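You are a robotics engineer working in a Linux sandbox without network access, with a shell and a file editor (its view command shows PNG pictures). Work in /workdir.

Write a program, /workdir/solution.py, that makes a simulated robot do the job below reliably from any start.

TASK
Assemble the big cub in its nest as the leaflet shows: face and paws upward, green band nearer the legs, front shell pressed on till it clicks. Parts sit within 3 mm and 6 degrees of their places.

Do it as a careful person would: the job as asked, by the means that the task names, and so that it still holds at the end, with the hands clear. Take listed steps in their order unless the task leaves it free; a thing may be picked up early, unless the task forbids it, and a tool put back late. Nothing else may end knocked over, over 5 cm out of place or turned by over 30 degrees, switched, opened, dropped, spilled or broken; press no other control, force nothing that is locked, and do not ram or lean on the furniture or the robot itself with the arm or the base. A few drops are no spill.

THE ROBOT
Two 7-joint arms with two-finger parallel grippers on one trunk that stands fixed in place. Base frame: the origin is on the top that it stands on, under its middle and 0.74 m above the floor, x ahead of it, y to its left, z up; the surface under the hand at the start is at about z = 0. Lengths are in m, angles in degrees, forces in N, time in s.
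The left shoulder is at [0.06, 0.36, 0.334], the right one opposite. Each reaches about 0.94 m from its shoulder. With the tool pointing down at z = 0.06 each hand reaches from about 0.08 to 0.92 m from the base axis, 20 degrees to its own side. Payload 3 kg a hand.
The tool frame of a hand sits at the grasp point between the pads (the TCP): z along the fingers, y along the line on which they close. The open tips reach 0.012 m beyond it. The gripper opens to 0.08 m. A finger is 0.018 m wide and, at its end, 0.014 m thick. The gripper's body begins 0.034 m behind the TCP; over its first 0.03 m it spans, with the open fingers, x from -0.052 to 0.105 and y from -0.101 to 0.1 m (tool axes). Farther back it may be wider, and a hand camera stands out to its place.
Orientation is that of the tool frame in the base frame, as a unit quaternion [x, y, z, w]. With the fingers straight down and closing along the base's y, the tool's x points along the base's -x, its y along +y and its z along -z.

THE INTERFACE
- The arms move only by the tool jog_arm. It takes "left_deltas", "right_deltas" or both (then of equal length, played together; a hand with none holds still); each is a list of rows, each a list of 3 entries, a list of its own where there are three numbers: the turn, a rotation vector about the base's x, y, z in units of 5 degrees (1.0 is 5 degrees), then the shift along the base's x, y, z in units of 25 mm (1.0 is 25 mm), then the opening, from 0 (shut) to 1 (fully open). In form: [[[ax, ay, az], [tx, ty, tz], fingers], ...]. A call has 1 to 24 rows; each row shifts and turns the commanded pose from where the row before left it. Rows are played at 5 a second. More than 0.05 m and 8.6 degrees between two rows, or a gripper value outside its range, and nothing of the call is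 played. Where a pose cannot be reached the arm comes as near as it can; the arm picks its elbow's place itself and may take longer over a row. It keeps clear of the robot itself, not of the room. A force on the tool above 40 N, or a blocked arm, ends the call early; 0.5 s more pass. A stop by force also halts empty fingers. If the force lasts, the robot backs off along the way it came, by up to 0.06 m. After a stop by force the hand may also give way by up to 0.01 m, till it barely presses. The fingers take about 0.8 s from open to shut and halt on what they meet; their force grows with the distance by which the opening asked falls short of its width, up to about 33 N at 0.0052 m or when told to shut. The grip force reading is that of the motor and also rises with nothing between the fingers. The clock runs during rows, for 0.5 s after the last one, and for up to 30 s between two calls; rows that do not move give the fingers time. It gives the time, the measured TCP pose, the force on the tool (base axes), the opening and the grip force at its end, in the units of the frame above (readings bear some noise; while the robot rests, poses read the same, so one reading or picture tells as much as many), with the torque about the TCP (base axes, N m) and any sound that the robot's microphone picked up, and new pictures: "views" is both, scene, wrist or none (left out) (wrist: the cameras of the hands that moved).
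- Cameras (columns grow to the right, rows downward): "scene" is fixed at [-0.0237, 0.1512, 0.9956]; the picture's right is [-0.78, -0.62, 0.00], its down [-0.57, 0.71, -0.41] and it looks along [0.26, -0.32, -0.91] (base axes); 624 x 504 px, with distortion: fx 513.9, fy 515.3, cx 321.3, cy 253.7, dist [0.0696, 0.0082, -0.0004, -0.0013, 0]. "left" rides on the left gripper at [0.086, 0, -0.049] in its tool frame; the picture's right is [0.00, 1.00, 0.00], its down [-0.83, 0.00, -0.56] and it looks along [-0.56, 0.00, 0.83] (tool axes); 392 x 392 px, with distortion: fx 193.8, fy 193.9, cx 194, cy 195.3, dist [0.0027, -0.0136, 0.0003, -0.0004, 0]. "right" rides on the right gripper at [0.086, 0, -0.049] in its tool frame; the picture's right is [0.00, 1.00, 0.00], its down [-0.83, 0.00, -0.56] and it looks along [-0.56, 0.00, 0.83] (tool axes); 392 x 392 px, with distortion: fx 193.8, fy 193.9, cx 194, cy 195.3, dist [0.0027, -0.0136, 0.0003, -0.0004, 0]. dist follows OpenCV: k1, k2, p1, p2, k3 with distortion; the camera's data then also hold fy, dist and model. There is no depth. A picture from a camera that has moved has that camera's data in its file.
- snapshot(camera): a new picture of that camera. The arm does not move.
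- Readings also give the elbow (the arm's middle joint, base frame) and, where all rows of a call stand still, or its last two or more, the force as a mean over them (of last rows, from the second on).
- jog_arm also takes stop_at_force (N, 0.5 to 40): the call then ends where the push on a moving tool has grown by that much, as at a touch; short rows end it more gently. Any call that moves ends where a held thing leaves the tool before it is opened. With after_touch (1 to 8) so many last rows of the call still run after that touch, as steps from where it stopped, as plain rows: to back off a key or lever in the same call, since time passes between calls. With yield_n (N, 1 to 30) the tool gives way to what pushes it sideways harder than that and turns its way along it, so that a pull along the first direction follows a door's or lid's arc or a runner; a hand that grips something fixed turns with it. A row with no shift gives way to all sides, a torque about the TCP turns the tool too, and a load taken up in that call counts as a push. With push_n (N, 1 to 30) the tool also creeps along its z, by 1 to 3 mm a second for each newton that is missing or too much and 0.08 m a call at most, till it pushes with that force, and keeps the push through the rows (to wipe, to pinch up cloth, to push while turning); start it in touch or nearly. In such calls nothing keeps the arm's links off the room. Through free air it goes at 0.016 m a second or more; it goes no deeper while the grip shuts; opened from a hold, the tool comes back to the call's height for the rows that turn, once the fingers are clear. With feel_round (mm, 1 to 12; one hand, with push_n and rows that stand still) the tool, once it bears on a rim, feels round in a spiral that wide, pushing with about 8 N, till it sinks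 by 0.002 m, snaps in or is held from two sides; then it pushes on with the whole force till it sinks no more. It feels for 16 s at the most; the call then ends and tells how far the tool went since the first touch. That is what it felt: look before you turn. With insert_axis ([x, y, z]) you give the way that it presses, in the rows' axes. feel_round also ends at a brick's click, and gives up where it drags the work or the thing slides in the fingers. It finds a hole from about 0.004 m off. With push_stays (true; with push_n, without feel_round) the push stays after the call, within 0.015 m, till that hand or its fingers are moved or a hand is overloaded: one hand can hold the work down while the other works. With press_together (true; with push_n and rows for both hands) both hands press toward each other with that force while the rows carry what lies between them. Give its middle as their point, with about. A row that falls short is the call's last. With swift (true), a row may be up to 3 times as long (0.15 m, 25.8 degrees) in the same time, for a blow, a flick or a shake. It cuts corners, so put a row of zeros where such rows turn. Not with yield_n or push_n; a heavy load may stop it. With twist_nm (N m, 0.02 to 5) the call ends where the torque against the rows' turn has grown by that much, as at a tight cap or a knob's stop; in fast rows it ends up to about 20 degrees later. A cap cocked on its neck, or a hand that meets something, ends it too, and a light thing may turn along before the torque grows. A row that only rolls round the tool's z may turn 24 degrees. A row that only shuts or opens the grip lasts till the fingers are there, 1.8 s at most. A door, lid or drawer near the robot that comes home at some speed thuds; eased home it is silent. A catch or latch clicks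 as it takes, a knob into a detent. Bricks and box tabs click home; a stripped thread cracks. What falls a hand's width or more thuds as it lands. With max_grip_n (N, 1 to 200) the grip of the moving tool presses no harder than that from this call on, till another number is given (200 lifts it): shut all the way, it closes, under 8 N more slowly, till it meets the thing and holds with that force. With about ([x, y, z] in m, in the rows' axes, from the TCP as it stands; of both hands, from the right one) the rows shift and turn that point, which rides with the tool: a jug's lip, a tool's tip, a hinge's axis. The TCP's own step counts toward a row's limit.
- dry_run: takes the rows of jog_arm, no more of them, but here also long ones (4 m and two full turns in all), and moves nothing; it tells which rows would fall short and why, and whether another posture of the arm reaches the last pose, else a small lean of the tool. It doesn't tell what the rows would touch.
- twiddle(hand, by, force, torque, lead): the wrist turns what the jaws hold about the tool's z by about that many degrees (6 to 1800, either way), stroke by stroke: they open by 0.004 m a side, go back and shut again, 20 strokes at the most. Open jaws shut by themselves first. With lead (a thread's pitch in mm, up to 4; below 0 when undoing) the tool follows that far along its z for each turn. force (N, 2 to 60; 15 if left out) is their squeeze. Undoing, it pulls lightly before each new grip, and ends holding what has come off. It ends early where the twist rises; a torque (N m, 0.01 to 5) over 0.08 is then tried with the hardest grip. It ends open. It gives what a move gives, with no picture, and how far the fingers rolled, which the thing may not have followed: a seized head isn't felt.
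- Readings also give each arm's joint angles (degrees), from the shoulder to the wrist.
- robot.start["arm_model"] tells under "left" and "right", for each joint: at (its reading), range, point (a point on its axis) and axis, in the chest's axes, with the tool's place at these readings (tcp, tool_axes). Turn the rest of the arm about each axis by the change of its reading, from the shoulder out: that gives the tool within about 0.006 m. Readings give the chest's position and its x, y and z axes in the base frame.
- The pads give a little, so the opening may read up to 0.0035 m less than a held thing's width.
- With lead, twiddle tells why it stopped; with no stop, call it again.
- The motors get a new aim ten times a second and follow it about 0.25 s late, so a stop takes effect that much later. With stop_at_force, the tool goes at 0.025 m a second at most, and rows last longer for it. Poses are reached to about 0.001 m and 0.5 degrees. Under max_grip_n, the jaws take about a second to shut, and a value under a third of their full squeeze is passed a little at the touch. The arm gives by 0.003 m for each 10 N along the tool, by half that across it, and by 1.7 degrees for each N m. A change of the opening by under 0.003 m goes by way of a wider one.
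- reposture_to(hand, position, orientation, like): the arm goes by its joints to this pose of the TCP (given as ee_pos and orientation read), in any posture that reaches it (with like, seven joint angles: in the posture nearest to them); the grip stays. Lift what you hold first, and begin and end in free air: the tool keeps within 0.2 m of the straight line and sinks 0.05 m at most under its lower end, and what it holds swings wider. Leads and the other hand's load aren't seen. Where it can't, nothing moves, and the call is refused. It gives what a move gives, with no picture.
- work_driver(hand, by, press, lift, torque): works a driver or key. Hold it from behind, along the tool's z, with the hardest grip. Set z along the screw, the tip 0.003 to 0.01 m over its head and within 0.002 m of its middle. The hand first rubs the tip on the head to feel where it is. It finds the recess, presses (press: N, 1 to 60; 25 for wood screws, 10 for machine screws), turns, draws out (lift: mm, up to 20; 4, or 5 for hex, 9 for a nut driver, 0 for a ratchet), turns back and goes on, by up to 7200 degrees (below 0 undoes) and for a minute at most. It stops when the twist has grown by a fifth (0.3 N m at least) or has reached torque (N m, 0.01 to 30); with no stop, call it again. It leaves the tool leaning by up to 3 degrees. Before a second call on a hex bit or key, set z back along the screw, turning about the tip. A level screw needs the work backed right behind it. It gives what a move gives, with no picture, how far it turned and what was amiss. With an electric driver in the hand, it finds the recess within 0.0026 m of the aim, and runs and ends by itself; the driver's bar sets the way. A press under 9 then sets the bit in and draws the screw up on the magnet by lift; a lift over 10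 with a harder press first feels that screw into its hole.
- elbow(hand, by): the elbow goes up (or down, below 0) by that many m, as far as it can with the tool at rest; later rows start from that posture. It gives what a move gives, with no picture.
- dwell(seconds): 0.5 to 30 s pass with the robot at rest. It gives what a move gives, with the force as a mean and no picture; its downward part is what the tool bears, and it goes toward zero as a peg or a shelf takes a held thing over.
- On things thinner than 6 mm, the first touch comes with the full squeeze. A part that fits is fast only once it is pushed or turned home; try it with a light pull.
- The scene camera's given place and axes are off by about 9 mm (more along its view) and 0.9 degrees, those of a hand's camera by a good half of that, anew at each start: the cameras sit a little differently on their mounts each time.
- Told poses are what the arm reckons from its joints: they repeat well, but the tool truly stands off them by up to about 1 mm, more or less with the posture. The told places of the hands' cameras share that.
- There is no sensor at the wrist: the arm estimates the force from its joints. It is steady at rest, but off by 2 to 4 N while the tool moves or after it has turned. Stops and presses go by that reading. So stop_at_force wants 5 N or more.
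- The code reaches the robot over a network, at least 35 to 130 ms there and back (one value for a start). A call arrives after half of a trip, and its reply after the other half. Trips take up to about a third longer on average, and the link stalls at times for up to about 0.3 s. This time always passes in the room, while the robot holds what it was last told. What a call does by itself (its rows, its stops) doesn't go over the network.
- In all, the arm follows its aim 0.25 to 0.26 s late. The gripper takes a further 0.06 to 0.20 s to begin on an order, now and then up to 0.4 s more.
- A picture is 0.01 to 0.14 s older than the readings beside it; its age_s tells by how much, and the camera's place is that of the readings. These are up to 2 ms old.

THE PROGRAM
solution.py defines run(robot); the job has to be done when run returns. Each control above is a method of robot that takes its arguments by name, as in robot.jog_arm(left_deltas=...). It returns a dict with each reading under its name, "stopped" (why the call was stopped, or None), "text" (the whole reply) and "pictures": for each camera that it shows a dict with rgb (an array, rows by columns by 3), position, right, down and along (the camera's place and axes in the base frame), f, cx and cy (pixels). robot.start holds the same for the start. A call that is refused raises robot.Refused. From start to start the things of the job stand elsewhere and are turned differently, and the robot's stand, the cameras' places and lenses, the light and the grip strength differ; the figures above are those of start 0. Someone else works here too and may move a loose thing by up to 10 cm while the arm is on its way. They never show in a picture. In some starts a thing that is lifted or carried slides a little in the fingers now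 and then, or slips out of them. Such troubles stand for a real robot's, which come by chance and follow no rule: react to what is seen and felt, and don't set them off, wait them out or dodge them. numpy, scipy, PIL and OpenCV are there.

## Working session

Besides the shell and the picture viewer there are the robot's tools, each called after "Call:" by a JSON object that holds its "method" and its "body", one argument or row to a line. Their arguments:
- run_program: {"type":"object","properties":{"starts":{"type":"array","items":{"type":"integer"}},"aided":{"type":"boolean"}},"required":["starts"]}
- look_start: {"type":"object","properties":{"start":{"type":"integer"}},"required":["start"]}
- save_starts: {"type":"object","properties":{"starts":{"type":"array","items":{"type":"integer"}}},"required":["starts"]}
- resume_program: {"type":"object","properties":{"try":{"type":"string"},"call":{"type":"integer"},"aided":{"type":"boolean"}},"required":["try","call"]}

Start 0 reads:
time: 0.0
left_ee_pos: [0.5596, 0.1063, 0.2602]
left_orientation: [0.0, 1.0, 0.0, 0.0]
left_ft_force: [0.0, 0.0, 0.0]
left_moment: [0.0, 0.0, 0.0]
left_opening: 0.0799
left_finger_force: 0.0
left_joint angles: [22.4, 6.7, 4.6, 121.2, -0.7, 52.1, 27.4]
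left_elbow: [0.1672, 0.309, 0.6379]
right_ee_pos: [0.5659, -0.346, 0.2487]
right_orientation: [0.0, 1.0, 0.0, 0.001]
right_ft_force: [0.0, 0.0, 0.0]
right_moment: [0.0, 0.0, 0.0]
right_opening: 0.0799
right_finger_force: 0.1
right_joint angles: [1.4, -0.9, 0.2, 132.9, 0.0, 47.9, 1.6]
right_elbow: [0.137, -0.358, 0.6509]
chest position: [0.0001, 0.0001, 0.3342]
chest axes: [[1.0, -0.0002, 0.0], [0.0002, 1.0, 0.0], [0.0, 0.0, 1.0]]
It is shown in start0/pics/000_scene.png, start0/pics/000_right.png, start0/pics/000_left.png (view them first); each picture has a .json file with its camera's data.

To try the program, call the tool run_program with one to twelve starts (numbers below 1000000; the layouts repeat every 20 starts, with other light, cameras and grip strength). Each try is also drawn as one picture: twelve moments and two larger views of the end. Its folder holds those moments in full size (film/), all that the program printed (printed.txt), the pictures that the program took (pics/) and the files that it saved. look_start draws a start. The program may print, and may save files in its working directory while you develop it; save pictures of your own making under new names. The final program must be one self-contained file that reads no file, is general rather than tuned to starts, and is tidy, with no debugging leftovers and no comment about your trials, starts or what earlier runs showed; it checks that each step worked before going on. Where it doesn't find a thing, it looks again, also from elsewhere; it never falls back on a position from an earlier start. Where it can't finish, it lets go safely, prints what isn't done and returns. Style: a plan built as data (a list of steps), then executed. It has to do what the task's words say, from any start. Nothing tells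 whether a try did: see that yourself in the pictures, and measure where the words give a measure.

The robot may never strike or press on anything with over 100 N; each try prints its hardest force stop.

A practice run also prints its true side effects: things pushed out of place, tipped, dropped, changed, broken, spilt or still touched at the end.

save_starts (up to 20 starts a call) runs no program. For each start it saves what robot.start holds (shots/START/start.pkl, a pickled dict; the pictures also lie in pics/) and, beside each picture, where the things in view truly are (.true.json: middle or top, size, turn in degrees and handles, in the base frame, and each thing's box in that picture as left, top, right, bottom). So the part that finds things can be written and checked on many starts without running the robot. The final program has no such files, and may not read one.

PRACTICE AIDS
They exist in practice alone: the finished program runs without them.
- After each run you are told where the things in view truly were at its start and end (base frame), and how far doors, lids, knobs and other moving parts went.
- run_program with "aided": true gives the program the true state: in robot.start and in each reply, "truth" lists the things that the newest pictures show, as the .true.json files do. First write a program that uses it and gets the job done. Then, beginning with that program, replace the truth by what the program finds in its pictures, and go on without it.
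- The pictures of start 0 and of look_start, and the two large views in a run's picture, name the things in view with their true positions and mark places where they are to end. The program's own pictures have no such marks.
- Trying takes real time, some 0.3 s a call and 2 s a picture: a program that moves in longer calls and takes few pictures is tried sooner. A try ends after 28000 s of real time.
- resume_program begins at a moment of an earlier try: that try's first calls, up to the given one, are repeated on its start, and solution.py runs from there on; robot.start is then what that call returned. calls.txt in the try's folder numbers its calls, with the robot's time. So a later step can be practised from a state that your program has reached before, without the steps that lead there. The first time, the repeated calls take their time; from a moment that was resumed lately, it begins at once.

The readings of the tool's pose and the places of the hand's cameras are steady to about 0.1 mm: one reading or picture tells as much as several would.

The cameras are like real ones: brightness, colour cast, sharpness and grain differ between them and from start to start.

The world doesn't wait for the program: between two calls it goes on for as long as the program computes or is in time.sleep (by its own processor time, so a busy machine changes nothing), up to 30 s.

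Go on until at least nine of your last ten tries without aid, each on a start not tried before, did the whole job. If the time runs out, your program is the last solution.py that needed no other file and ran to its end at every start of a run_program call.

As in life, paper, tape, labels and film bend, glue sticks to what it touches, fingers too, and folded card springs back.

```bash
cd /workdir; ls -laR . | head -50; cat start0/pics/*.json; nproc; python3 -c "import cv2, scipy, numpy; print(cv2.__version__, scipy.__version__, numpy.__version__)"
```

```text
.:
total 16
drwxr-xr-x  4 agent agent 4096 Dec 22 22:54 .
drwxr-xr-x 22 root  root  4096 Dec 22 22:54 ..
drwxr-xr-x  2 agent agent 4096 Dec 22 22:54 pics
drwxr-xr-x  3 agent agent 4096 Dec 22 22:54 start0

./pics:
total 8
drwxr-xr-x 2 agent agent 4096 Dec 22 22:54 .
drwxr-xr-x 4 agent agent 4096 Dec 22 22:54 ..

./start0:
total 12
drwxr-xr-x 3 agent agent 4096 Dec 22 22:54 .
drwxr-xr-x 4 agent agent 4096 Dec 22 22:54 ..
drwxr-xr-x 2 agent agent 4096 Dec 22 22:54 pics

./start0/pics:
total 876
drwxr-xr-x 2 agent agent   4096 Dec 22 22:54 .
drwxr-xr-x 3 agent agent   4096 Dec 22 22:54 ..
-rw-r--r-- 1 agent agent    276 Jan  1  1970 000_left.json
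-rw-r--r-- 1 agent agent 215893 Jan  1  1970 000_left.png
-rw-r--r-- 1 agent agent    277 Jan  1  1970 000_right.json
-rw-r--r-- 1 agent agent 202191 Jan  1  1970 000_right.png
-rw-r--r-- 1 agent agent    277 Jan  1  1970 000_scene.json
-rw-r--r-- 1 agent agent 451554 Jan  1  1970 000_scene.png
{"position": [0.4739, 0.1068, 0.3085], "right": [0.0023, 1.0, -0.0001], "down": [0.8272, -0.0019, 0.5619], "along": [0.5619, -0.0014, -0.8272], "f": 193.8, "cx": 194.0, "cy": 195.3, "fy": 193.9, "dist": [0.0027, -0.0136, 0.0003, -0.0004, 0], "model": "radial", "age_s": 0.099}{"position": [0.4789, -0.3463, 0.2978], "right": [0.0015, 1.0, -0.0007], "down": [0.8264, -0.0009, 0.5632], "along": [0.5632, -0.0015, -0.8264], "f": 193.8, "cx": 194.0, "cy": 195.3, "fy": 193.9, "dist": [0.0027, -0.0136, 0.0003, -0.0004, 0], "model": "radial", "age_s": 0.091}{"position": [-0.0237, 0.1512, 0.9956], "right": [-0.7831, -0.622, 0.0], "down": [-0.5662, 0.7129, -0.4138], "along": [0.2574, -0.324, -0.9104], "f": 513.9, "cx": 321.3, "cy": 253.7, "fy": 515.3, "dist": [0.0696, 0.0082, -0.0004, -0.0013, 0], "model": "radial", "age_s": 0.104}2
4.12.0 1.16.1 2.3.5
```

View /workdir/start0/pics/000_scene.png

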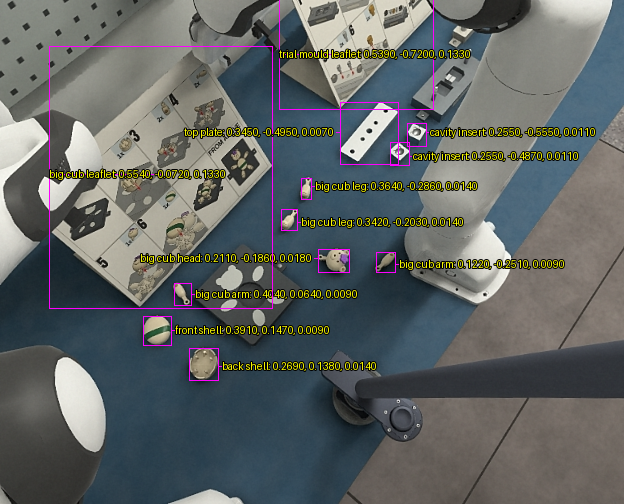

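View /workdir/start0/pics/000_right.png

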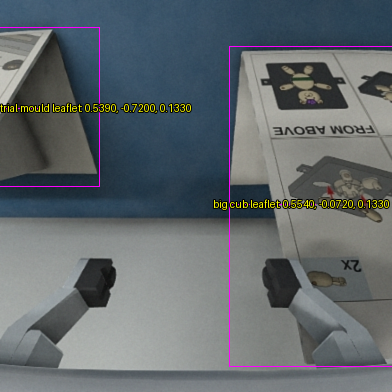

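View /workdir/start0/pics/000_left.png

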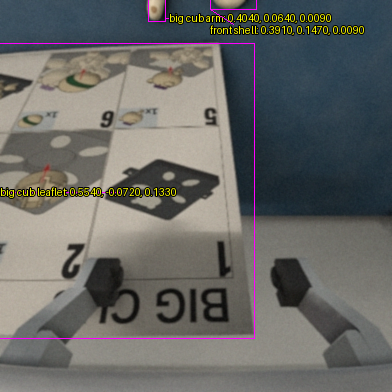

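Call:
{"method": "save_starts", "body": {
  "starts": [0,1,2,3,4,5,6,7,8,9,10,11,12,13,14,15,16,17,18,19]
}}

```text
shots/0: start.pkl, pics/000_scene.true.json, pics/000_right.true.json, pics/000_left.true.json
shots/1: start.pkl, pics/000_scene.true.json, pics/000_right.true.json, pics/000_left.true.json
shots/2: start.pkl, pics/000_scene.true.json, pics/000_right.true.json, pics/000_left.true.json
shots/3: start.pkl, pics/000_scene.true.json, pics/000_right.true.json, pics/000_left.true.json
shots/4: start.pkl, pics/000_scene.true.json, pics/000_right.true.json, pics/000_left.true.json
shots/5: start.pkl, pics/000_scene.true.json, pics/000_right.true.json, pics/000_left.true.json
shots/6: start.pkl, pics/000_scene.true.json, pics/000_right.true.json, pics/000_left.true.json
shots/7: start.pkl, pics/000_scene.true.json, pics/000_right.true.json, pics/000_left.true.json
shots/8: start.pkl, pics/000_scene.true.json, pics/000_right.true.json, pics/000_left.true.json
shots/9: start.pkl, pics/000_scene.true.json, pics/000_right.true.json, pics/000_left.true.json
shots/10: start.pkl, pics/000_scene.true.json, pics/000_right.true.json, pics/000_left.true.json
shots/11: start.pkl, pics/000_scene.true.json, pics/000_right.true.json, pics/000_left.true.json
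shots/12: start.pkl, pics/000_scene.true.json, pics/000_right.true.json, pics/000_left.true.json
shots/13: start.pkl, pics/000_scene.true.json, pics/000_right.true.json, pics/000_left.true.json
shots/14: start.pkl, pics/000_scene.true.json, pics/000_right.true.json, pics/000_left.true.json
shots/15: start.pkl, pics/000_scene.true.json, pics/000_right.true.json, pics/000_left.true.json
shots/16: start.pkl, pics/000_scene.true.json, pics/000_right.true.json, pics/000_left.true.json
shots/17: start.pkl, pics/000_scene.true.json, pics/000_right.true.json, pics/000_left.true.json
shots/18: start.pkl, pics/000_scene.true.json, pics/000_right.true.json, pics/000_left.true.json
shots/19: start.pkl, pics/000_scene.true.json, pics/000_right.true.json, pics/000_left.true.json
```

```bash
cd /workdir; ls -la shots/0 shots/0/pics; cat shots/0/pics/000_scene.true.json; python3 -c "
import pickle
d=pickle.load(open('shots/0/start.pkl','rb'))
for k,v in d.items():
    if k=='pictures':
        for c,p in v.items(): print(c,{a:(b.shape if a=='rgb' else b) for a,b in p.items()})
    else: print(k,':',v)
"
```

```text
shots/0:
total 1840
drwxr-xr-x  3 agent agent    4096 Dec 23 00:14 .
drwxr-xr-x 22 agent agent    4096 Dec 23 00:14 ..
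drwxr-xr-x  2 agent agent    4096 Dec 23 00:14 pics
-rw-r--r--  1 agent agent 1870438 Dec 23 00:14 start.pkl

shots/0/pics:
total 896
drwxr-xr-x 2 agent agent   4096 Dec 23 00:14 .
drwxr-xr-x 3 agent agent   4096 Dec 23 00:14 ..
-rw-r--r-- 1 agent agent    276 Jan  1  1970 000_left.json
-rw-r--r-- 1 agent agent 222695 Jan  1  1970 000_left.png
-rw-r--r-- 1 agent agent   1835 Jan  1  1970 000_left.true.json
-rw-r--r-- 1 agent agent    277 Jan  1  1970 000_right.json
-rw-r--r-- 1 agent agent 209795 Jan  1  1970 000_right.png
-rw-r--r-- 1 agent agent   1807 Jan  1  1970 000_right.true.json
-rw-r--r-- 1 agent agent    277 Jan  1  1970 000_scene.json
-rw-r--r-- 1 agent agent 446206 Jan  1  1970 000_scene.png
-rw-r--r-- 1 agent agent   2097 Jan  1  1970 000_scene.true.json
{"time_s": 0.0, "things": [{"name": "back shell", "centre": [0.269, 0.138, 0.014], "size": [0.05, 0.058, 0.027], "yaw": -148.0, "tilt": 0, "foot_top_z": [0.0, 0.027], "box": [189, 348, 218, 380]}, {"name": "big cub arm", "centre": [0.404, 0.064, 0.009], "size": [0.017, 0.053, 0.018], "yaw": -106.0, "tilt": 3, "foot_top_z": [-0.001, 0.018], "box": [174, 283, 191, 305]}, {"name": "big cub arm", "centre": [0.122, -0.251, 0.009], "size": [0.017, 0.053, 0.018], "yaw": 173.0, "tilt": 3, "foot_top_z": [-0.001, 0.018], "box": [376, 252, 395, 272]}, {"name": "big cub leg", "centre": [0.342, -0.203, 0.014], "size": [0.02, 0.054, 0.027], "yaw": 7.0, "tilt": 0, "foot_top_z": [0.0, 0.027], "box": [281, 209, 297, 230]}, {"name": "big cub leg", "centre": [0.364, -0.286, 0.014], "size": [0.02, 0.054, 0.027], "yaw": 27.0, "tilt": 0, "foot_top_z": [0.0, 0.027], "box": [301, 178, 311, 199]}, {"name": "big cub head", "centre": [0.211, -0.186, 0.018], "size": [0.051, 0.063, 0.035], "yaw": 117.0, "tilt": 0, "foot_top_z": [0.0, 0.035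], "box": [318, 249, 349, 272]}, {"name": "front shell", "centre": [0.391, 0.147, 0.009], "size": [0.05, 0.058, 0.017], "yaw": -118.0, "tilt": 0, "foot_top_z": [0.0, 0.017], "box": [143, 316, 171, 345]}, {"name": "big cub leaflet", "centre": [0.554, -0.072, 0.133], "size": [0.42, 0.193, 0.265], "yaw": -88.0, "tilt": 0, "foot_top_z": [0.0, 0.265], "box": [49, 46, 272, 308]}, {"name": "top plate", "centre": [0.345, -0.495, 0.007], "size": [0.17, 0.052, 0.014], "yaw": -87.0, "tilt": 0, "foot_top_z": [0.0, 0.014], "box": [340, 102, 398, 164]}, {"name": "trial mould leaflet", "centre": [0.539, -0.72, 0.133], "size": [0.42, 0.193, 0.265], "yaw": -90.0, "tilt": 0, "foot_top_z": [0.0, 0.265], "box": [279, -4, 433, 109]}, {"name": "cavity insert", "centre": [0.255, -0.487, 0.011], "size": [0.034, 0.034, 0.022], "yaw": -96.0, "tilt": 0, "foot_top_z": [0.0, 0.022], "box": [390, 142, 409, 165]}, {"name": "cavity insert", "centre": [0.255, -0.555, 0.011], "size": [0.034, 0.034, 0.022], "yaw": -82.0, "tilt": 0, "foot_top_z": [0.0, 0.022], "box": [407, 123, 426, 146]}]}stopped : None
text : time: 0.0
left_ee_pos: [0.5596, 0.1063, 0.2602]
left_orientation: [0.0, 1.0, 0.0, 0.0]
left_ft_force: [0.0, 0.0, 0.0]
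left_moment: [0.0, 0.0, 0.0]
left_opening: 0.0799
left_finger_force: 0.0
left_joint angles: [22.4, 6.7, 4.6, 121.2, -0.7, 52.1, 27.4]
left_elbow: [0.1672, 0.309, 0.6379]
right_ee_pos: [0.5659, -0.346, 0.2487]
right_orientation: [0.0, 1.0, 0.0, 0.001]
right_ft_force: [0.0, 0.0, 0.0]
right_moment: [0.0, 0.0, 0.0]
right_opening: 0.0799
right_finger_force: 0.1
right_joint angles: [1.4, -0.9, 0.2, 132.9, 0.0, 47.9, 1.6]
right_elbow: [0.137, -0.358, 0.6509]
chest position: [0.0001, 0.0001, 0.3342]
chest axes: [[1.0, -0.0002, 0.0], [0.0002, 1.0, 0.0], [0.0, 0.0, 1.0]]
time : 0.0
left_ee_pos : [0.5596, 0.1063, 0.2602]
left_orientation : [0.0, 1.0, 0.0, 0.0]
left_ft_force : [0.0, 0.0, 0.0]
left_moment : [0.0, 0.0, 0.0]
left_opening : 0.0799
left_finger_force : 0.0
left_joint angles : [22.4, 6.7, 4.6, 121.2, -0.7, 52.1, 27.4]
left_elbow : [0.1672, 0.309, 0.6379]
right_ee_pos : [0.5659, -0.346, 0.2487]
right_orientation : [0.0, 1.0, 0.0, 0.001]
right_ft_force : [0.0, 0.0, 0.0]
right_moment : [0.0, 0.0, 0.0]
right_opening : 0.0799
right_finger_force : 0.1
right_joint angles : [1.4, -0.9, 0.2, 132.9, 0.0, 47.9, 1.6]
right_elbow : [0.137, -0.358, 0.6509]
chest position : [0.0001, 0.0001, 0.3342]
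chest axes : [[1.0, -0.0002, 0.0], [0.0002, 1.0, 0.0], [0.0, 0.0, 1.0]]
scene {'position': array([-0.0237,  0.1512,  0.9956]), 'right': array([-0.7831, -0.622 ,  0.    ]), 'down': array([-0.5662,  0.7129, -0.4138]), 'along': array([ 0.2574, -0.324 , -0.9104]), 'f': 513.9, 'cx': 321.3, 'cy': 253.7, 'fy': 515.3, 'dist': array([ 0.0696,  0.0082, -0.0004, -0.0013,  0.    ]), 'model': 'radial', 'age_s': 0.104, 'rgb': (504, 624, 3)}
right {'position': array([ 0.4789, -0.3463,  0.2978]), 'right': array([ 1.5e-03,  1.0e+00, -7.0e-04]), 'down': array([ 0.8264, -0.0009,  0.5632]), 'along': array([ 0.5632, -0.0015, -0.8264]), 'f': 193.8, 'cx': 194.0, 'cy': 195.3, 'fy': 193.9, 'dist': array([ 0.0027, -0.0136,  0.0003, -0.0004,  0.    ]), 'model': 'radial', 'age_s': 0.091, 'rgb': (392, 392, 3)}
left {'position': array([0.4739, 0.1068, 0.3085]), 'right': array([ 2.3e-03,  1.0e+00, -1.0e-04]), 'down': array([ 0.8272, -0.0019,  0.5619]), 'along': array([ 0.5619, -0.0014, -0.8272]), 'f': 193.8, 'cx': 194.0, 'cy': 195.3, 'fy': 193.9, 'dist': array([ 0.0027, -0.0136,  0.0003, -0.0004,  0.    ]), 'model': 'radial', 'age_s': 0.099, 'rgb': (392, 392, 3)}
arm_model : {'left': {'at': [22.43, 6.73, 4.57, 121.23, -0.68, 52.08, 27.37], 'range': [[-164.0, 164.0], [-99.0, 99.0], [-164.0, 164.0], [6.0, 174.0], [-164.0, 164.0], [-33.0, 179.0], [-209.0, 119.0]], 'point': [[0.06, 0.36, 0.0], [0.06, 0.36, 0.0], [0.0942, 0.3459, 0.3139], [0.1672, 0.3086, 0.3042], [0.4816, 0.1468, 0.1332], [0.4816, 0.1468, 0.1332], [0.5597, 0.1064, 0.0262]], 'axis': [[0.0, 0.0, -1.0], [0.3815, 0.9244, 0.0], [-0.1083, 0.0447, -0.9931], [0.4535, 0.8912, -0.0093], [-0.7003, 0.3628, 0.6148], [0.4601, 0.8879, 0.0], [0.0001, -0.0001, 1.0]], 'slides': [False, False, False, False, False, False, False], 'tcp': [0.5597, 0.1064, -0.0738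], 'tool_axes': [[-1.0, 0.0004, 0.0001], [0.0004, 1.0, 0.0001], [-0.0001, 0.0001, -1.0]]}, 'right': {'at': [1.41, -0.91, 0.22, 132.94, -0.03, 47.91, 1.62], 'range': [[-164.0, 164.0], [-99.0, 99.0], [-164.0, 164.0], [6.0, 174.0], [-164.0, 164.0], [-33.0, 179.0], [-209.0, 119.0]], 'point': [[0.06, -0.36, 0.0], [0.06, -0.36, 0.0], [0.055, -0.3601, 0.316], [0.1374, -0.3578, 0.3173], [0.4778, -0.3481, 0.1215], [0.4778, -0.3481, 0.1215], [0.5659, -0.3456, 0.0146]], 'axis': [[0.0, 0.0, 1.0], [-0.0246, 0.9997, 0.0], [-0.0159, -0.0004, 0.9999], [-0.0284, 0.9996, -0.0001], [0.7425, 0.021, -0.6695], [-0.0287, 0.9996, -0.0004], [0.0011, -0.0004, -1.0]], 'slides': [False, False, False, False, False, False, False], 'tcp': [0.566, -0.3457, -0.0854], 'tool_axes': [[-1.0, -0.0005, -0.0011], [-0.0005, 1.0, -0.0004], [0.0011, -0.0004, -1.0]]}}
```

```bash
cd /workdir; mkdir -p v; python3 -c "
import cv2, numpy as np, json
ims=[cv2.imread(f'shots/{i}/pics/000_scene.png') for i in range(20)]
print([im.shape for im in ims])
for k in range(5):
    c=[cv2.resize(im,(780,630),interpolation=cv2.INTER_CUBIC) for im in ims[4*k:4*k+4]]
    cv2.imwrite(f'v/sc{k}.png',np.vstack([np.hstack(c[:2]),np.hstack(c[2:])]))
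for i in range(20):
    print('---',i)
    seen=set()
    for cam in ['scene','left','right']:
      t=json.load(open(f'shots/{i}/pics/000_{cam}.true.json'))
      for th in t['things']:
        key=(th['name'],tuple(th['centre']))
        if key in seen: continue
        seen.add(key)
        print(cam[0],th['name'],th['centre'],th['size'],th['yaw'],th['tilt'], {k:v for k,v in th.items() if k not in ['name','centre','size','yaw','tilt','foot_top_z','box']} or '')
"
```

```text
[(504, 624, 3), (504, 624, 3), (504, 624, 3), (504, 624, 3), (504, 624, 3), (504, 624, 3), (504, 624, 3), (504, 624, 3), (504, 624, 3), (504, 624, 3), (504, 624, 3), (504, 624, 3), (504, 624, 3), (504, 624, 3), (504, 624, 3), (504, 624, 3), (504, 624, 3), (504, 624, 3), (504, 624, 3), (504, 624, 3)]
--- 0
s back shell [0.269, 0.138, 0.014] [0.05, 0.058, 0.027] -148.0 0 
s big cub arm [0.404, 0.064, 0.009] [0.017, 0.053, 0.018] -106.0 3 
s big cub arm [0.122, -0.251, 0.009] [0.017, 0.053, 0.018] 173.0 3 
s big cub leg [0.342, -0.203, 0.014] [0.02, 0.054, 0.027] 7.0 0 
s big cub leg [0.364, -0.286, 0.014] [0.02, 0.054, 0.027] 27.0 0 
s big cub head [0.211, -0.186, 0.018] [0.051, 0.063, 0.035] 117.0 0 
s front shell [0.391, 0.147, 0.009] [0.05, 0.058, 0.017] -118.0 0 
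s big cub leaflet [0.554, -0.072, 0.133] [0.42, 0.193, 0.265] -88.0 0 
s top plate [0.345, -0.495, 0.007] [0.17, 0.052, 0.014] -87.0 0 
s trial mould leaflet [0.539, -0.72, 0.133] [0.42, 0.193, 0.265] -90.0 0 
s cavity insert [0.255, -0.487, 0.011] [0.034, 0.034, 0.022] -96.0 0 
s cavity insert [0.255, -0.555, 0.011] [0.034, 0.034, 0.022] -82.0 0 
--- 1
s back shell [0.257, 0.204, 0.014] [0.05, 0.058, 0.027] -46.0 0 
s big cub arm [0.277, -0.219, 0.009] [0.017, 0.053, 0.018] -24.0 3 
s big cub arm [0.115, -0.084, 0.009] [0.017, 0.053, 0.018] 39.0 3 
s big cub leg [0.199, -0.157, 0.014] [0.02, 0.054, 0.027] 41.0 0 
s big cub leg [0.361, -0.16, 0.014] [0.02, 0.054, 0.027] -87.0 0 
s big cub head [0.25, 0.318, 0.018] [0.051, 0.063, 0.035] 89.0 0 
s front shell [0.362, 0.121, 0.009] [0.05, 0.058, 0.017] -99.0 0 
s big cub leaflet [0.519, 0.067, 0.133] [0.42, 0.193, 0.265] -89.0 0 
s top plate [0.295, -0.445, 0.007] [0.17, 0.052, 0.014] -87.0 0 
--- 2
s back shell [0.155, 0.099, 0.014] [0.05, 0.058, 0.027] -65.0 0 
s big cub arm [0.223, -0.103, 0.009] [0.017, 0.053, 0.018] 90.0 3 
s big cub arm [0.142, -0.016, 0.009] [0.017, 0.053, 0.018] 113.0 3 
s big cub leg [0.36, -0.156, 0.014] [0.02, 0.054, 0.027] 169.0 0 
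s big cub leg [0.253, -0.251, 0.014] [0.02, 0.054, 0.027] -128.0 0 
s front shell [0.379, 0.121, 0.009] [0.05, 0.058, 0.017] 2.0 0 
s big cub leaflet [0.548, -0.095, 0.133] [0.42, 0.193, 0.265] -83.0 0 
s top plate [0.345, -0.495, 0.007] [0.17, 0.052, 0.014] -87.0 0 
--- 3
s back shell [0.149, 0.113, 0.014] [0.05, 0.058, 0.027] -91.0 0 
s big cub arm [0.271, -0.173, 0.009] [0.017, 0.053, 0.018] 112.0 3 
s big cub arm [0.19, -0.062, 0.009] [0.017, 0.053, 0.018] -103.0 3 
s big cub leg [0.342, -0.176, 0.014] [0.02, 0.054, 0.027] 130.0 0 
s big cub leg [0.39, -0.301, 0.014] [0.02, 0.054, 0.027] 134.0 0 
s big cub head [0.311, 0.31, 0.018] [0.051, 0.063, 0.035] 167.0 0 
s front shell [0.365, 0.205, 0.009] [0.05, 0.058, 0.017] -95.0 0 
s big cub leaflet [0.556, -0.021, 0.133] [0.42, 0.193, 0.265] -101.0 0 
s top plate [0.345, -0.445, 0.007] [0.17, 0.052, 0.014] -87.0 0 
--- 4
s back shell [0.153, 0.162, 0.014] [0.05, 0.058, 0.027] -81.0 0 
s big cub arm [0.152, -0.167, 0.009] [0.017, 0.053, 0.018] 26.0 3 
s big cub arm [0.318, -0.062, 0.009] [0.017, 0.053, 0.018] 67.0 3 
s big cub leg [0.308, -0.125, 0.014] [0.02, 0.054, 0.027] 65.0 0 
s big cub leg [0.238, -0.125, 0.014] [0.02, 0.054, 0.027] -89.0 0 
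s big cub head [0.111, 0.012, 0.018] [0.051, 0.063, 0.035] 156.0 0 
s front shell [0.319, 0.201, 0.009] [0.05, 0.058, 0.017] -114.0 0 
s big cub leaflet [0.487, 0.09, 0.133] [0.42, 0.193, 0.265] -91.0 0 
--- 5
s back shell [0.125, 0.179, 0.014] [0.05, 0.058, 0.027] -89.0 0 
s big cub arm [0.087, -0.032, 0.009] [0.017, 0.053, 0.018] 15.0 3 
s big cub leg [0.335, -0.112, 0.014] [0.02, 0.054, 0.027] -135.0 0 
s big cub leg [0.376, -0.179, 0.014] [0.02, 0.054, 0.027] -129.0 0 
s big cub head [0.201, 0.375, 0.018] [0.051, 0.063, 0.035] 63.0 0 
s front shell [0.331, 0.187, 0.009] [0.05, 0.058, 0.017] -96.0 0 
s big cub leaflet [0.507, 0.123, 0.133] [0.42, 0.193, 0.265] -96.0 0 
s trial mould leaflet [0.489, -0.67, 0.133] [0.42, 0.193, 0.265] -90.0 0 
--- 6
s back shell [0.22, 0.196, 0.014] [0.05, 0.058, 0.027] -104.0 0 
s big cub arm [0.265, -0.2, 0.009] [0.017, 0.053, 0.018] 63.0 3 
s big cub arm [0.093, 0.162, 0.009] [0.017, 0.053, 0.018] -34.0 3 
s big cub leg [0.167, -0.136, 0.014] [0.02, 0.054, 0.027] -47.0 0 
s big cub leg [0.422, -0.199, 0.014] [0.02, 0.054, 0.027] 76.0 0 
s big cub head [0.351, 0.338, 0.018] [0.051, 0.063, 0.035] -83.0 0 
s front shell [0.332, 0.187, 0.009] [0.05, 0.058, 0.017] -105.0 0 
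s big cub leaflet [0.512, 0.069, 0.133] [0.42, 0.193, 0.265] -98.0 0 
--- 7
s back shell [0.259, 0.25, 0.014] [0.05, 0.058, 0.027] 68.0 0 
s big cub arm [0.205, 0.009, 0.009] [0.017, 0.053, 0.018] 56.0 3 
s big cub leg [0.232, -0.097, 0.014] [0.02, 0.054, 0.027] -79.0 0 
s big cub leg [0.39, -0.187, 0.014] [0.02, 0.054, 0.027] 130.0 0 
s big cub head [0.241, 0.348, 0.018] [0.051, 0.063, 0.035] 150.0 0 
s front shell [0.4, 0.273, 0.009] [0.05, 0.058, 0.017] -98.0 0 
s big cub leaflet [0.55, -0.031, 0.133] [0.42, 0.193, 0.265] -95.0 0 
s top plate [0.345, -0.395, 0.007] [0.17, 0.052, 0.014] -87.0 0 
--- 8
s back shell [0.259, 0.142, 0.014] [0.05, 0.058, 0.027] -59.0 0 
s big cub arm [0.096, -0.234, 0.009] [0.017, 0.053, 0.018] 162.0 3 
s big cub arm [0.291, -0.291, 0.009] [0.017, 0.053, 0.018] -109.0 3 
s big cub leg [0.216, -0.154, 0.014] [0.02, 0.054, 0.027] -113.0 0 
s big cub leg [0.403, -0.269, 0.014] [0.02, 0.054, 0.027] 136.0 0 
s big cub head [0.175, 0.012, 0.018] [0.051, 0.063, 0.035] 156.0 0 
s front shell [0.357, 0.162, 0.009] [0.05, 0.058, 0.017] -110.0 0 
s big cub leaflet [0.532, 0.054, 0.133] [0.42, 0.193, 0.265] -97.0 0 
s top plate [0.345, -0.495, 0.007] [0.17, 0.052, 0.014] -87.0 0 
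s cavity insert [0.255, -0.487, 0.011] [0.034, 0.034, 0.022] -96.0 0 
s cavity insert [0.255, -0.555, 0.011] [0.034, 0.034, 0.022] -82.0 0 
--- 9
s back shell [0.265, 0.204, 0.014] [0.05, 0.058, 0.027] -78.0 0 
s big cub arm [0.406, 0.01, 0.009] [0.017, 0.053, 0.018] -139.0 3 
s big cub arm [0.394, -0.098, 0.009] [0.017, 0.053, 0.018] 93.0 3 
s big cub leg [0.237, -0.058, 0.014] [0.02, 0.054, 0.027] -148.0 0 
s big cub leg [0.315, -0.062, 0.014] [0.02, 0.054, 0.027] -52.0 0 
s big cub head [0.181, 0.189, 0.018] [0.051, 0.063, 0.035] 164.0 0 
s front shell [0.354, 0.222, 0.009] [0.05, 0.058, 0.017] -104.0 0 
s big cub leaflet [0.575, 0.107, 0.133] [0.42, 0.193, 0.265] -91.0 0 
s top plate [0.345, -0.395, 0.007] [0.17, 0.052, 0.014] -87.0 0 
--- 10
s back shell [0.281, 0.166, 0.014] [0.05, 0.058, 0.027] -88.0 0 
s big cub arm [0.243, -0.173, 0.009] [0.017, 0.053, 0.018] 98.0 3 
s big cub arm [0.113, -0.06, 0.009] [0.017, 0.053, 0.018] 5.0 3 
s big cub leg [0.414, -0.191, 0.014] [0.02, 0.054, 0.027] 11.0 0 
s big cub leg [0.354, -0.252, 0.014] [0.02, 0.054, 0.027] 110.0 0 
s big cub head [0.364, 0.2, 0.018] [0.051, 0.063, 0.035] 83.0 0 
s front shell [0.403, 0.113, 0.009] [0.05, 0.058, 0.017] 102.0 0 
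s big cub leaflet [0.575, 0.022, 0.133] [0.42, 0.193, 0.265] -84.0 0 
s top plate [0.345, -0.495, 0.007] [0.17, 0.052, 0.014] -87.0 0 
--- 11
s back shell [0.225, 0.265, 0.014] [0.05, 0.058, 0.027] -74.0 0 
s big cub arm [0.17, -0.072, 0.009] [0.017, 0.053, 0.018] -32.0 3 
s big cub arm [0.388, -0.241, 0.009] [0.017, 0.053, 0.018] 12.0 3 
s big cub leg [0.399, -0.008, 0.014] [0.02, 0.054, 0.027] 15.0 0 
s big cub leg [0.413, -0.147, 0.014] [0.02, 0.054, 0.027] 147.0 0 
s big cub head [0.366, 0.328, 0.018] [0.051, 0.063, 0.035] -139.0 0 
s front shell [0.385, 0.23, 0.009] [0.05, 0.058, 0.017] 55.0 0 
s big cub leaflet [0.557, 0.128, 0.133] [0.42, 0.193, 0.265] -93.0 0 
--- 12
s back shell [0.15, 0.219, 0.014] [0.05, 0.058, 0.027] 120.0 0 
s big cub arm [0.288, -0.169, 0.009] [0.017, 0.053, 0.018] 104.0 3 
s big cub arm [0.4, 0.054, 0.009] [0.017, 0.053, 0.018] -8.0 3 
s big cub leg [0.295, -0.005, 0.014] [0.02, 0.054, 0.027] -14.0 0 
s big cub leg [0.395, -0.067, 0.014] [0.02, 0.054, 0.027] 61.0 0 
s big cub head [0.336, 0.375, 0.018] [0.051, 0.063, 0.035] 151.0 0 
s front shell [0.381, 0.276, 0.009] [0.05, 0.058, 0.017] -73.0 0 
s big cub leaflet [0.562, 0.184, 0.133] [0.42, 0.193, 0.265] -88.0 0 
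--- 13
s back shell [0.124, 0.198, 0.014] [0.05, 0.058, 0.027] -49.0 0 
s big cub arm [0.258, -0.236, 0.009] [0.017, 0.053, 0.018] 74.0 3 
s big cub arm [0.359, -0.112, 0.009] [0.017, 0.053, 0.018] 59.0 3 
s big cub leg [0.341, -0.056, 0.014] [0.02, 0.054, 0.027] 105.0 0 
s big cub leg [0.192, -0.119, 0.014] [0.02, 0.054, 0.027] -19.0 0 
s big cub head [0.108, 0.029, 0.018] [0.051, 0.063, 0.035] -70.0 0 
s front shell [0.313, 0.243, 0.009] [0.05, 0.058, 0.017] -28.0 0 
s big cub leaflet [0.525, -0.004, 0.133] [0.42, 0.193, 0.265] -97.0 0 
s top plate [0.295, -0.395, 0.007] [0.17, 0.052, 0.014] -87.0 0 
--- 14
s back shell [0.195, 0.129, 0.014] [0.05, 0.058, 0.027] -65.0 0 
s big cub arm [0.393, -0.12, 0.009] [0.017, 0.053, 0.018] -11.0 3 
s big cub leg [0.256, -0.132, 0.014] [0.02, 0.054, 0.027] -73.0 0 
s big cub leg [0.322, -0.226, 0.014] [0.02, 0.054, 0.027] 0.0 0 
s big cub head [0.367, 0.327, 0.018] [0.051, 0.063, 0.035] -141.0 0 
s front shell [0.383, 0.171, 0.009] [0.05, 0.058, 0.017] -122.0 0 
s big cub leaflet [0.561, 0.01, 0.133] [0.42, 0.193, 0.265] -94.0 0 
s top plate [0.345, -0.445, 0.007] [0.17, 0.052, 0.014] -87.0 0 
--- 15
s back shell [0.112, 0.13, 0.014] [0.05, 0.058, 0.027] -72.0 0 
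s big cub arm [0.2, -0.213, 0.009] [0.017, 0.053, 0.018] 172.0 3 
s big cub arm [0.0, -0.194, 0.009] [0.017, 0.053, 0.018] 4.0 3 
s big cub leg [0.107, -0.171, 0.014] [0.02, 0.054, 0.027] -170.0 0 
s big cub leg [0.246, -0.279, 0.014] [0.02, 0.054, 0.027] 165.0 0 
s big cub head [0.007, 0.121, 0.018] [0.051, 0.063, 0.035] -73.0 0 
s big cub leaflet [0.402, -0.082, 0.133] [0.42, 0.193, 0.265] -85.0 0 
s top plate [0.195, -0.495, 0.007] [0.17, 0.052, 0.014] -87.0 0 
--- 16
s back shell [0.112, 0.085, 0.014] [0.05, 0.058, 0.027] -79.0 0 
s big cub arm [0.198, -0.12, 0.009] [0.017, 0.053, 0.018] -126.0 3 
s big cub arm [0.321, -0.102, 0.009] [0.017, 0.053, 0.018] 108.0 3 
s big cub leg [0.335, -0.151, 0.014] [0.02, 0.054, 0.027] -108.0 0 
s big cub leg [0.278, -0.221, 0.014] [0.02, 0.054, 0.027] 177.0 0 
s big cub head [0.029, 0.112, 0.018] [0.051, 0.063, 0.035] 172.0 0 
s front shell [0.311, 0.22, 0.009] [0.05, 0.058, 0.017] -121.0 0 
s big cub leaflet [0.515, -0.071, 0.133] [0.42, 0.193, 0.265] -93.0 0 
s top plate [0.295, -0.445, 0.007] [0.17, 0.052, 0.014] -87.0 0 
s cavity insert [0.205, -0.437, 0.011] [0.034, 0.034, 0.022] -96.0 0 
--- 17
s back shell [0.246, 0.207, 0.014] [0.05, 0.058, 0.027] -62.0 0 
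s big cub arm [0.125, 0.019, 0.009] [0.017, 0.053, 0.018] 20.0 3 
s big cub arm [0.183, -0.24, 0.009] [0.017, 0.053, 0.018] 159.0 3 
s big cub leg [0.275, -0.085, 0.014] [0.02, 0.054, 0.027] -117.0 0 
s big cub leg [0.329, -0.183, 0.014] [0.02, 0.054, 0.027] -79.0 0 
s big cub head [0.092, 0.224, 0.018] [0.051, 0.063, 0.035] -99.0 0 
s front shell [0.339, 0.163, 0.009] [0.05, 0.058, 0.017] -53.0 0 
s big cub leaflet [0.528, -0.046, 0.133] [0.42, 0.193, 0.265] -100.0 0 
--- 18
s back shell [0.098, 0.152, 0.014] [0.05, 0.058, 0.027] -78.0 0 
s big cub arm [0.353, -0.052, 0.009] [0.017, 0.053, 0.018] -154.0 3 
s big cub arm [0.345, -0.143, 0.009] [0.017, 0.053, 0.018] 161.0 3 
s big cub leg [0.274, -0.113, 0.014] [0.02, 0.054, 0.027] 11.0 0 
s big cub leg [0.192, -0.195, 0.014] [0.02, 0.054, 0.027] -65.0 0 
s big cub head [0.428, 0.296, 0.018] [0.051, 0.063, 0.035] -102.0 0 
s front shell [0.356, 0.178, 0.009] [0.05, 0.058, 0.017] -86.0 0 
s big cub leaflet [0.53, 0.021, 0.133] [0.42, 0.193, 0.265] -88.0 0 
--- 19
s back shell [0.216, 0.264, 0.014] [0.05, 0.058, 0.027] -46.0 0 
s big cub arm [0.381, -0.078, 0.009] [0.017, 0.053, 0.018] -160.0 3 
s big cub arm [0.193, -0.175, 0.009] [0.017, 0.053, 0.018] -146.0 3 
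s big cub leg [0.3, -0.058, 0.014] [0.02, 0.054, 0.027] 142.0 0 
s big cub leg [0.335, -0.151, 0.014] [0.02, 0.054, 0.027] -86.0 0 
s big cub head [0.287, 0.361, 0.018] [0.051, 0.063, 0.035] 176.0 0 
s front shell [0.381, 0.288, 0.009] [0.05, 0.058, 0.017] -138.0 0 
s big cub leaflet [0.543, 0.127, 0.133] [0.42, 0.193, 0.265] -89.0 0 
s top plate [0.345, -0.395, 0.007] [0.17, 0.052, 0.014] -87.0 0 
```

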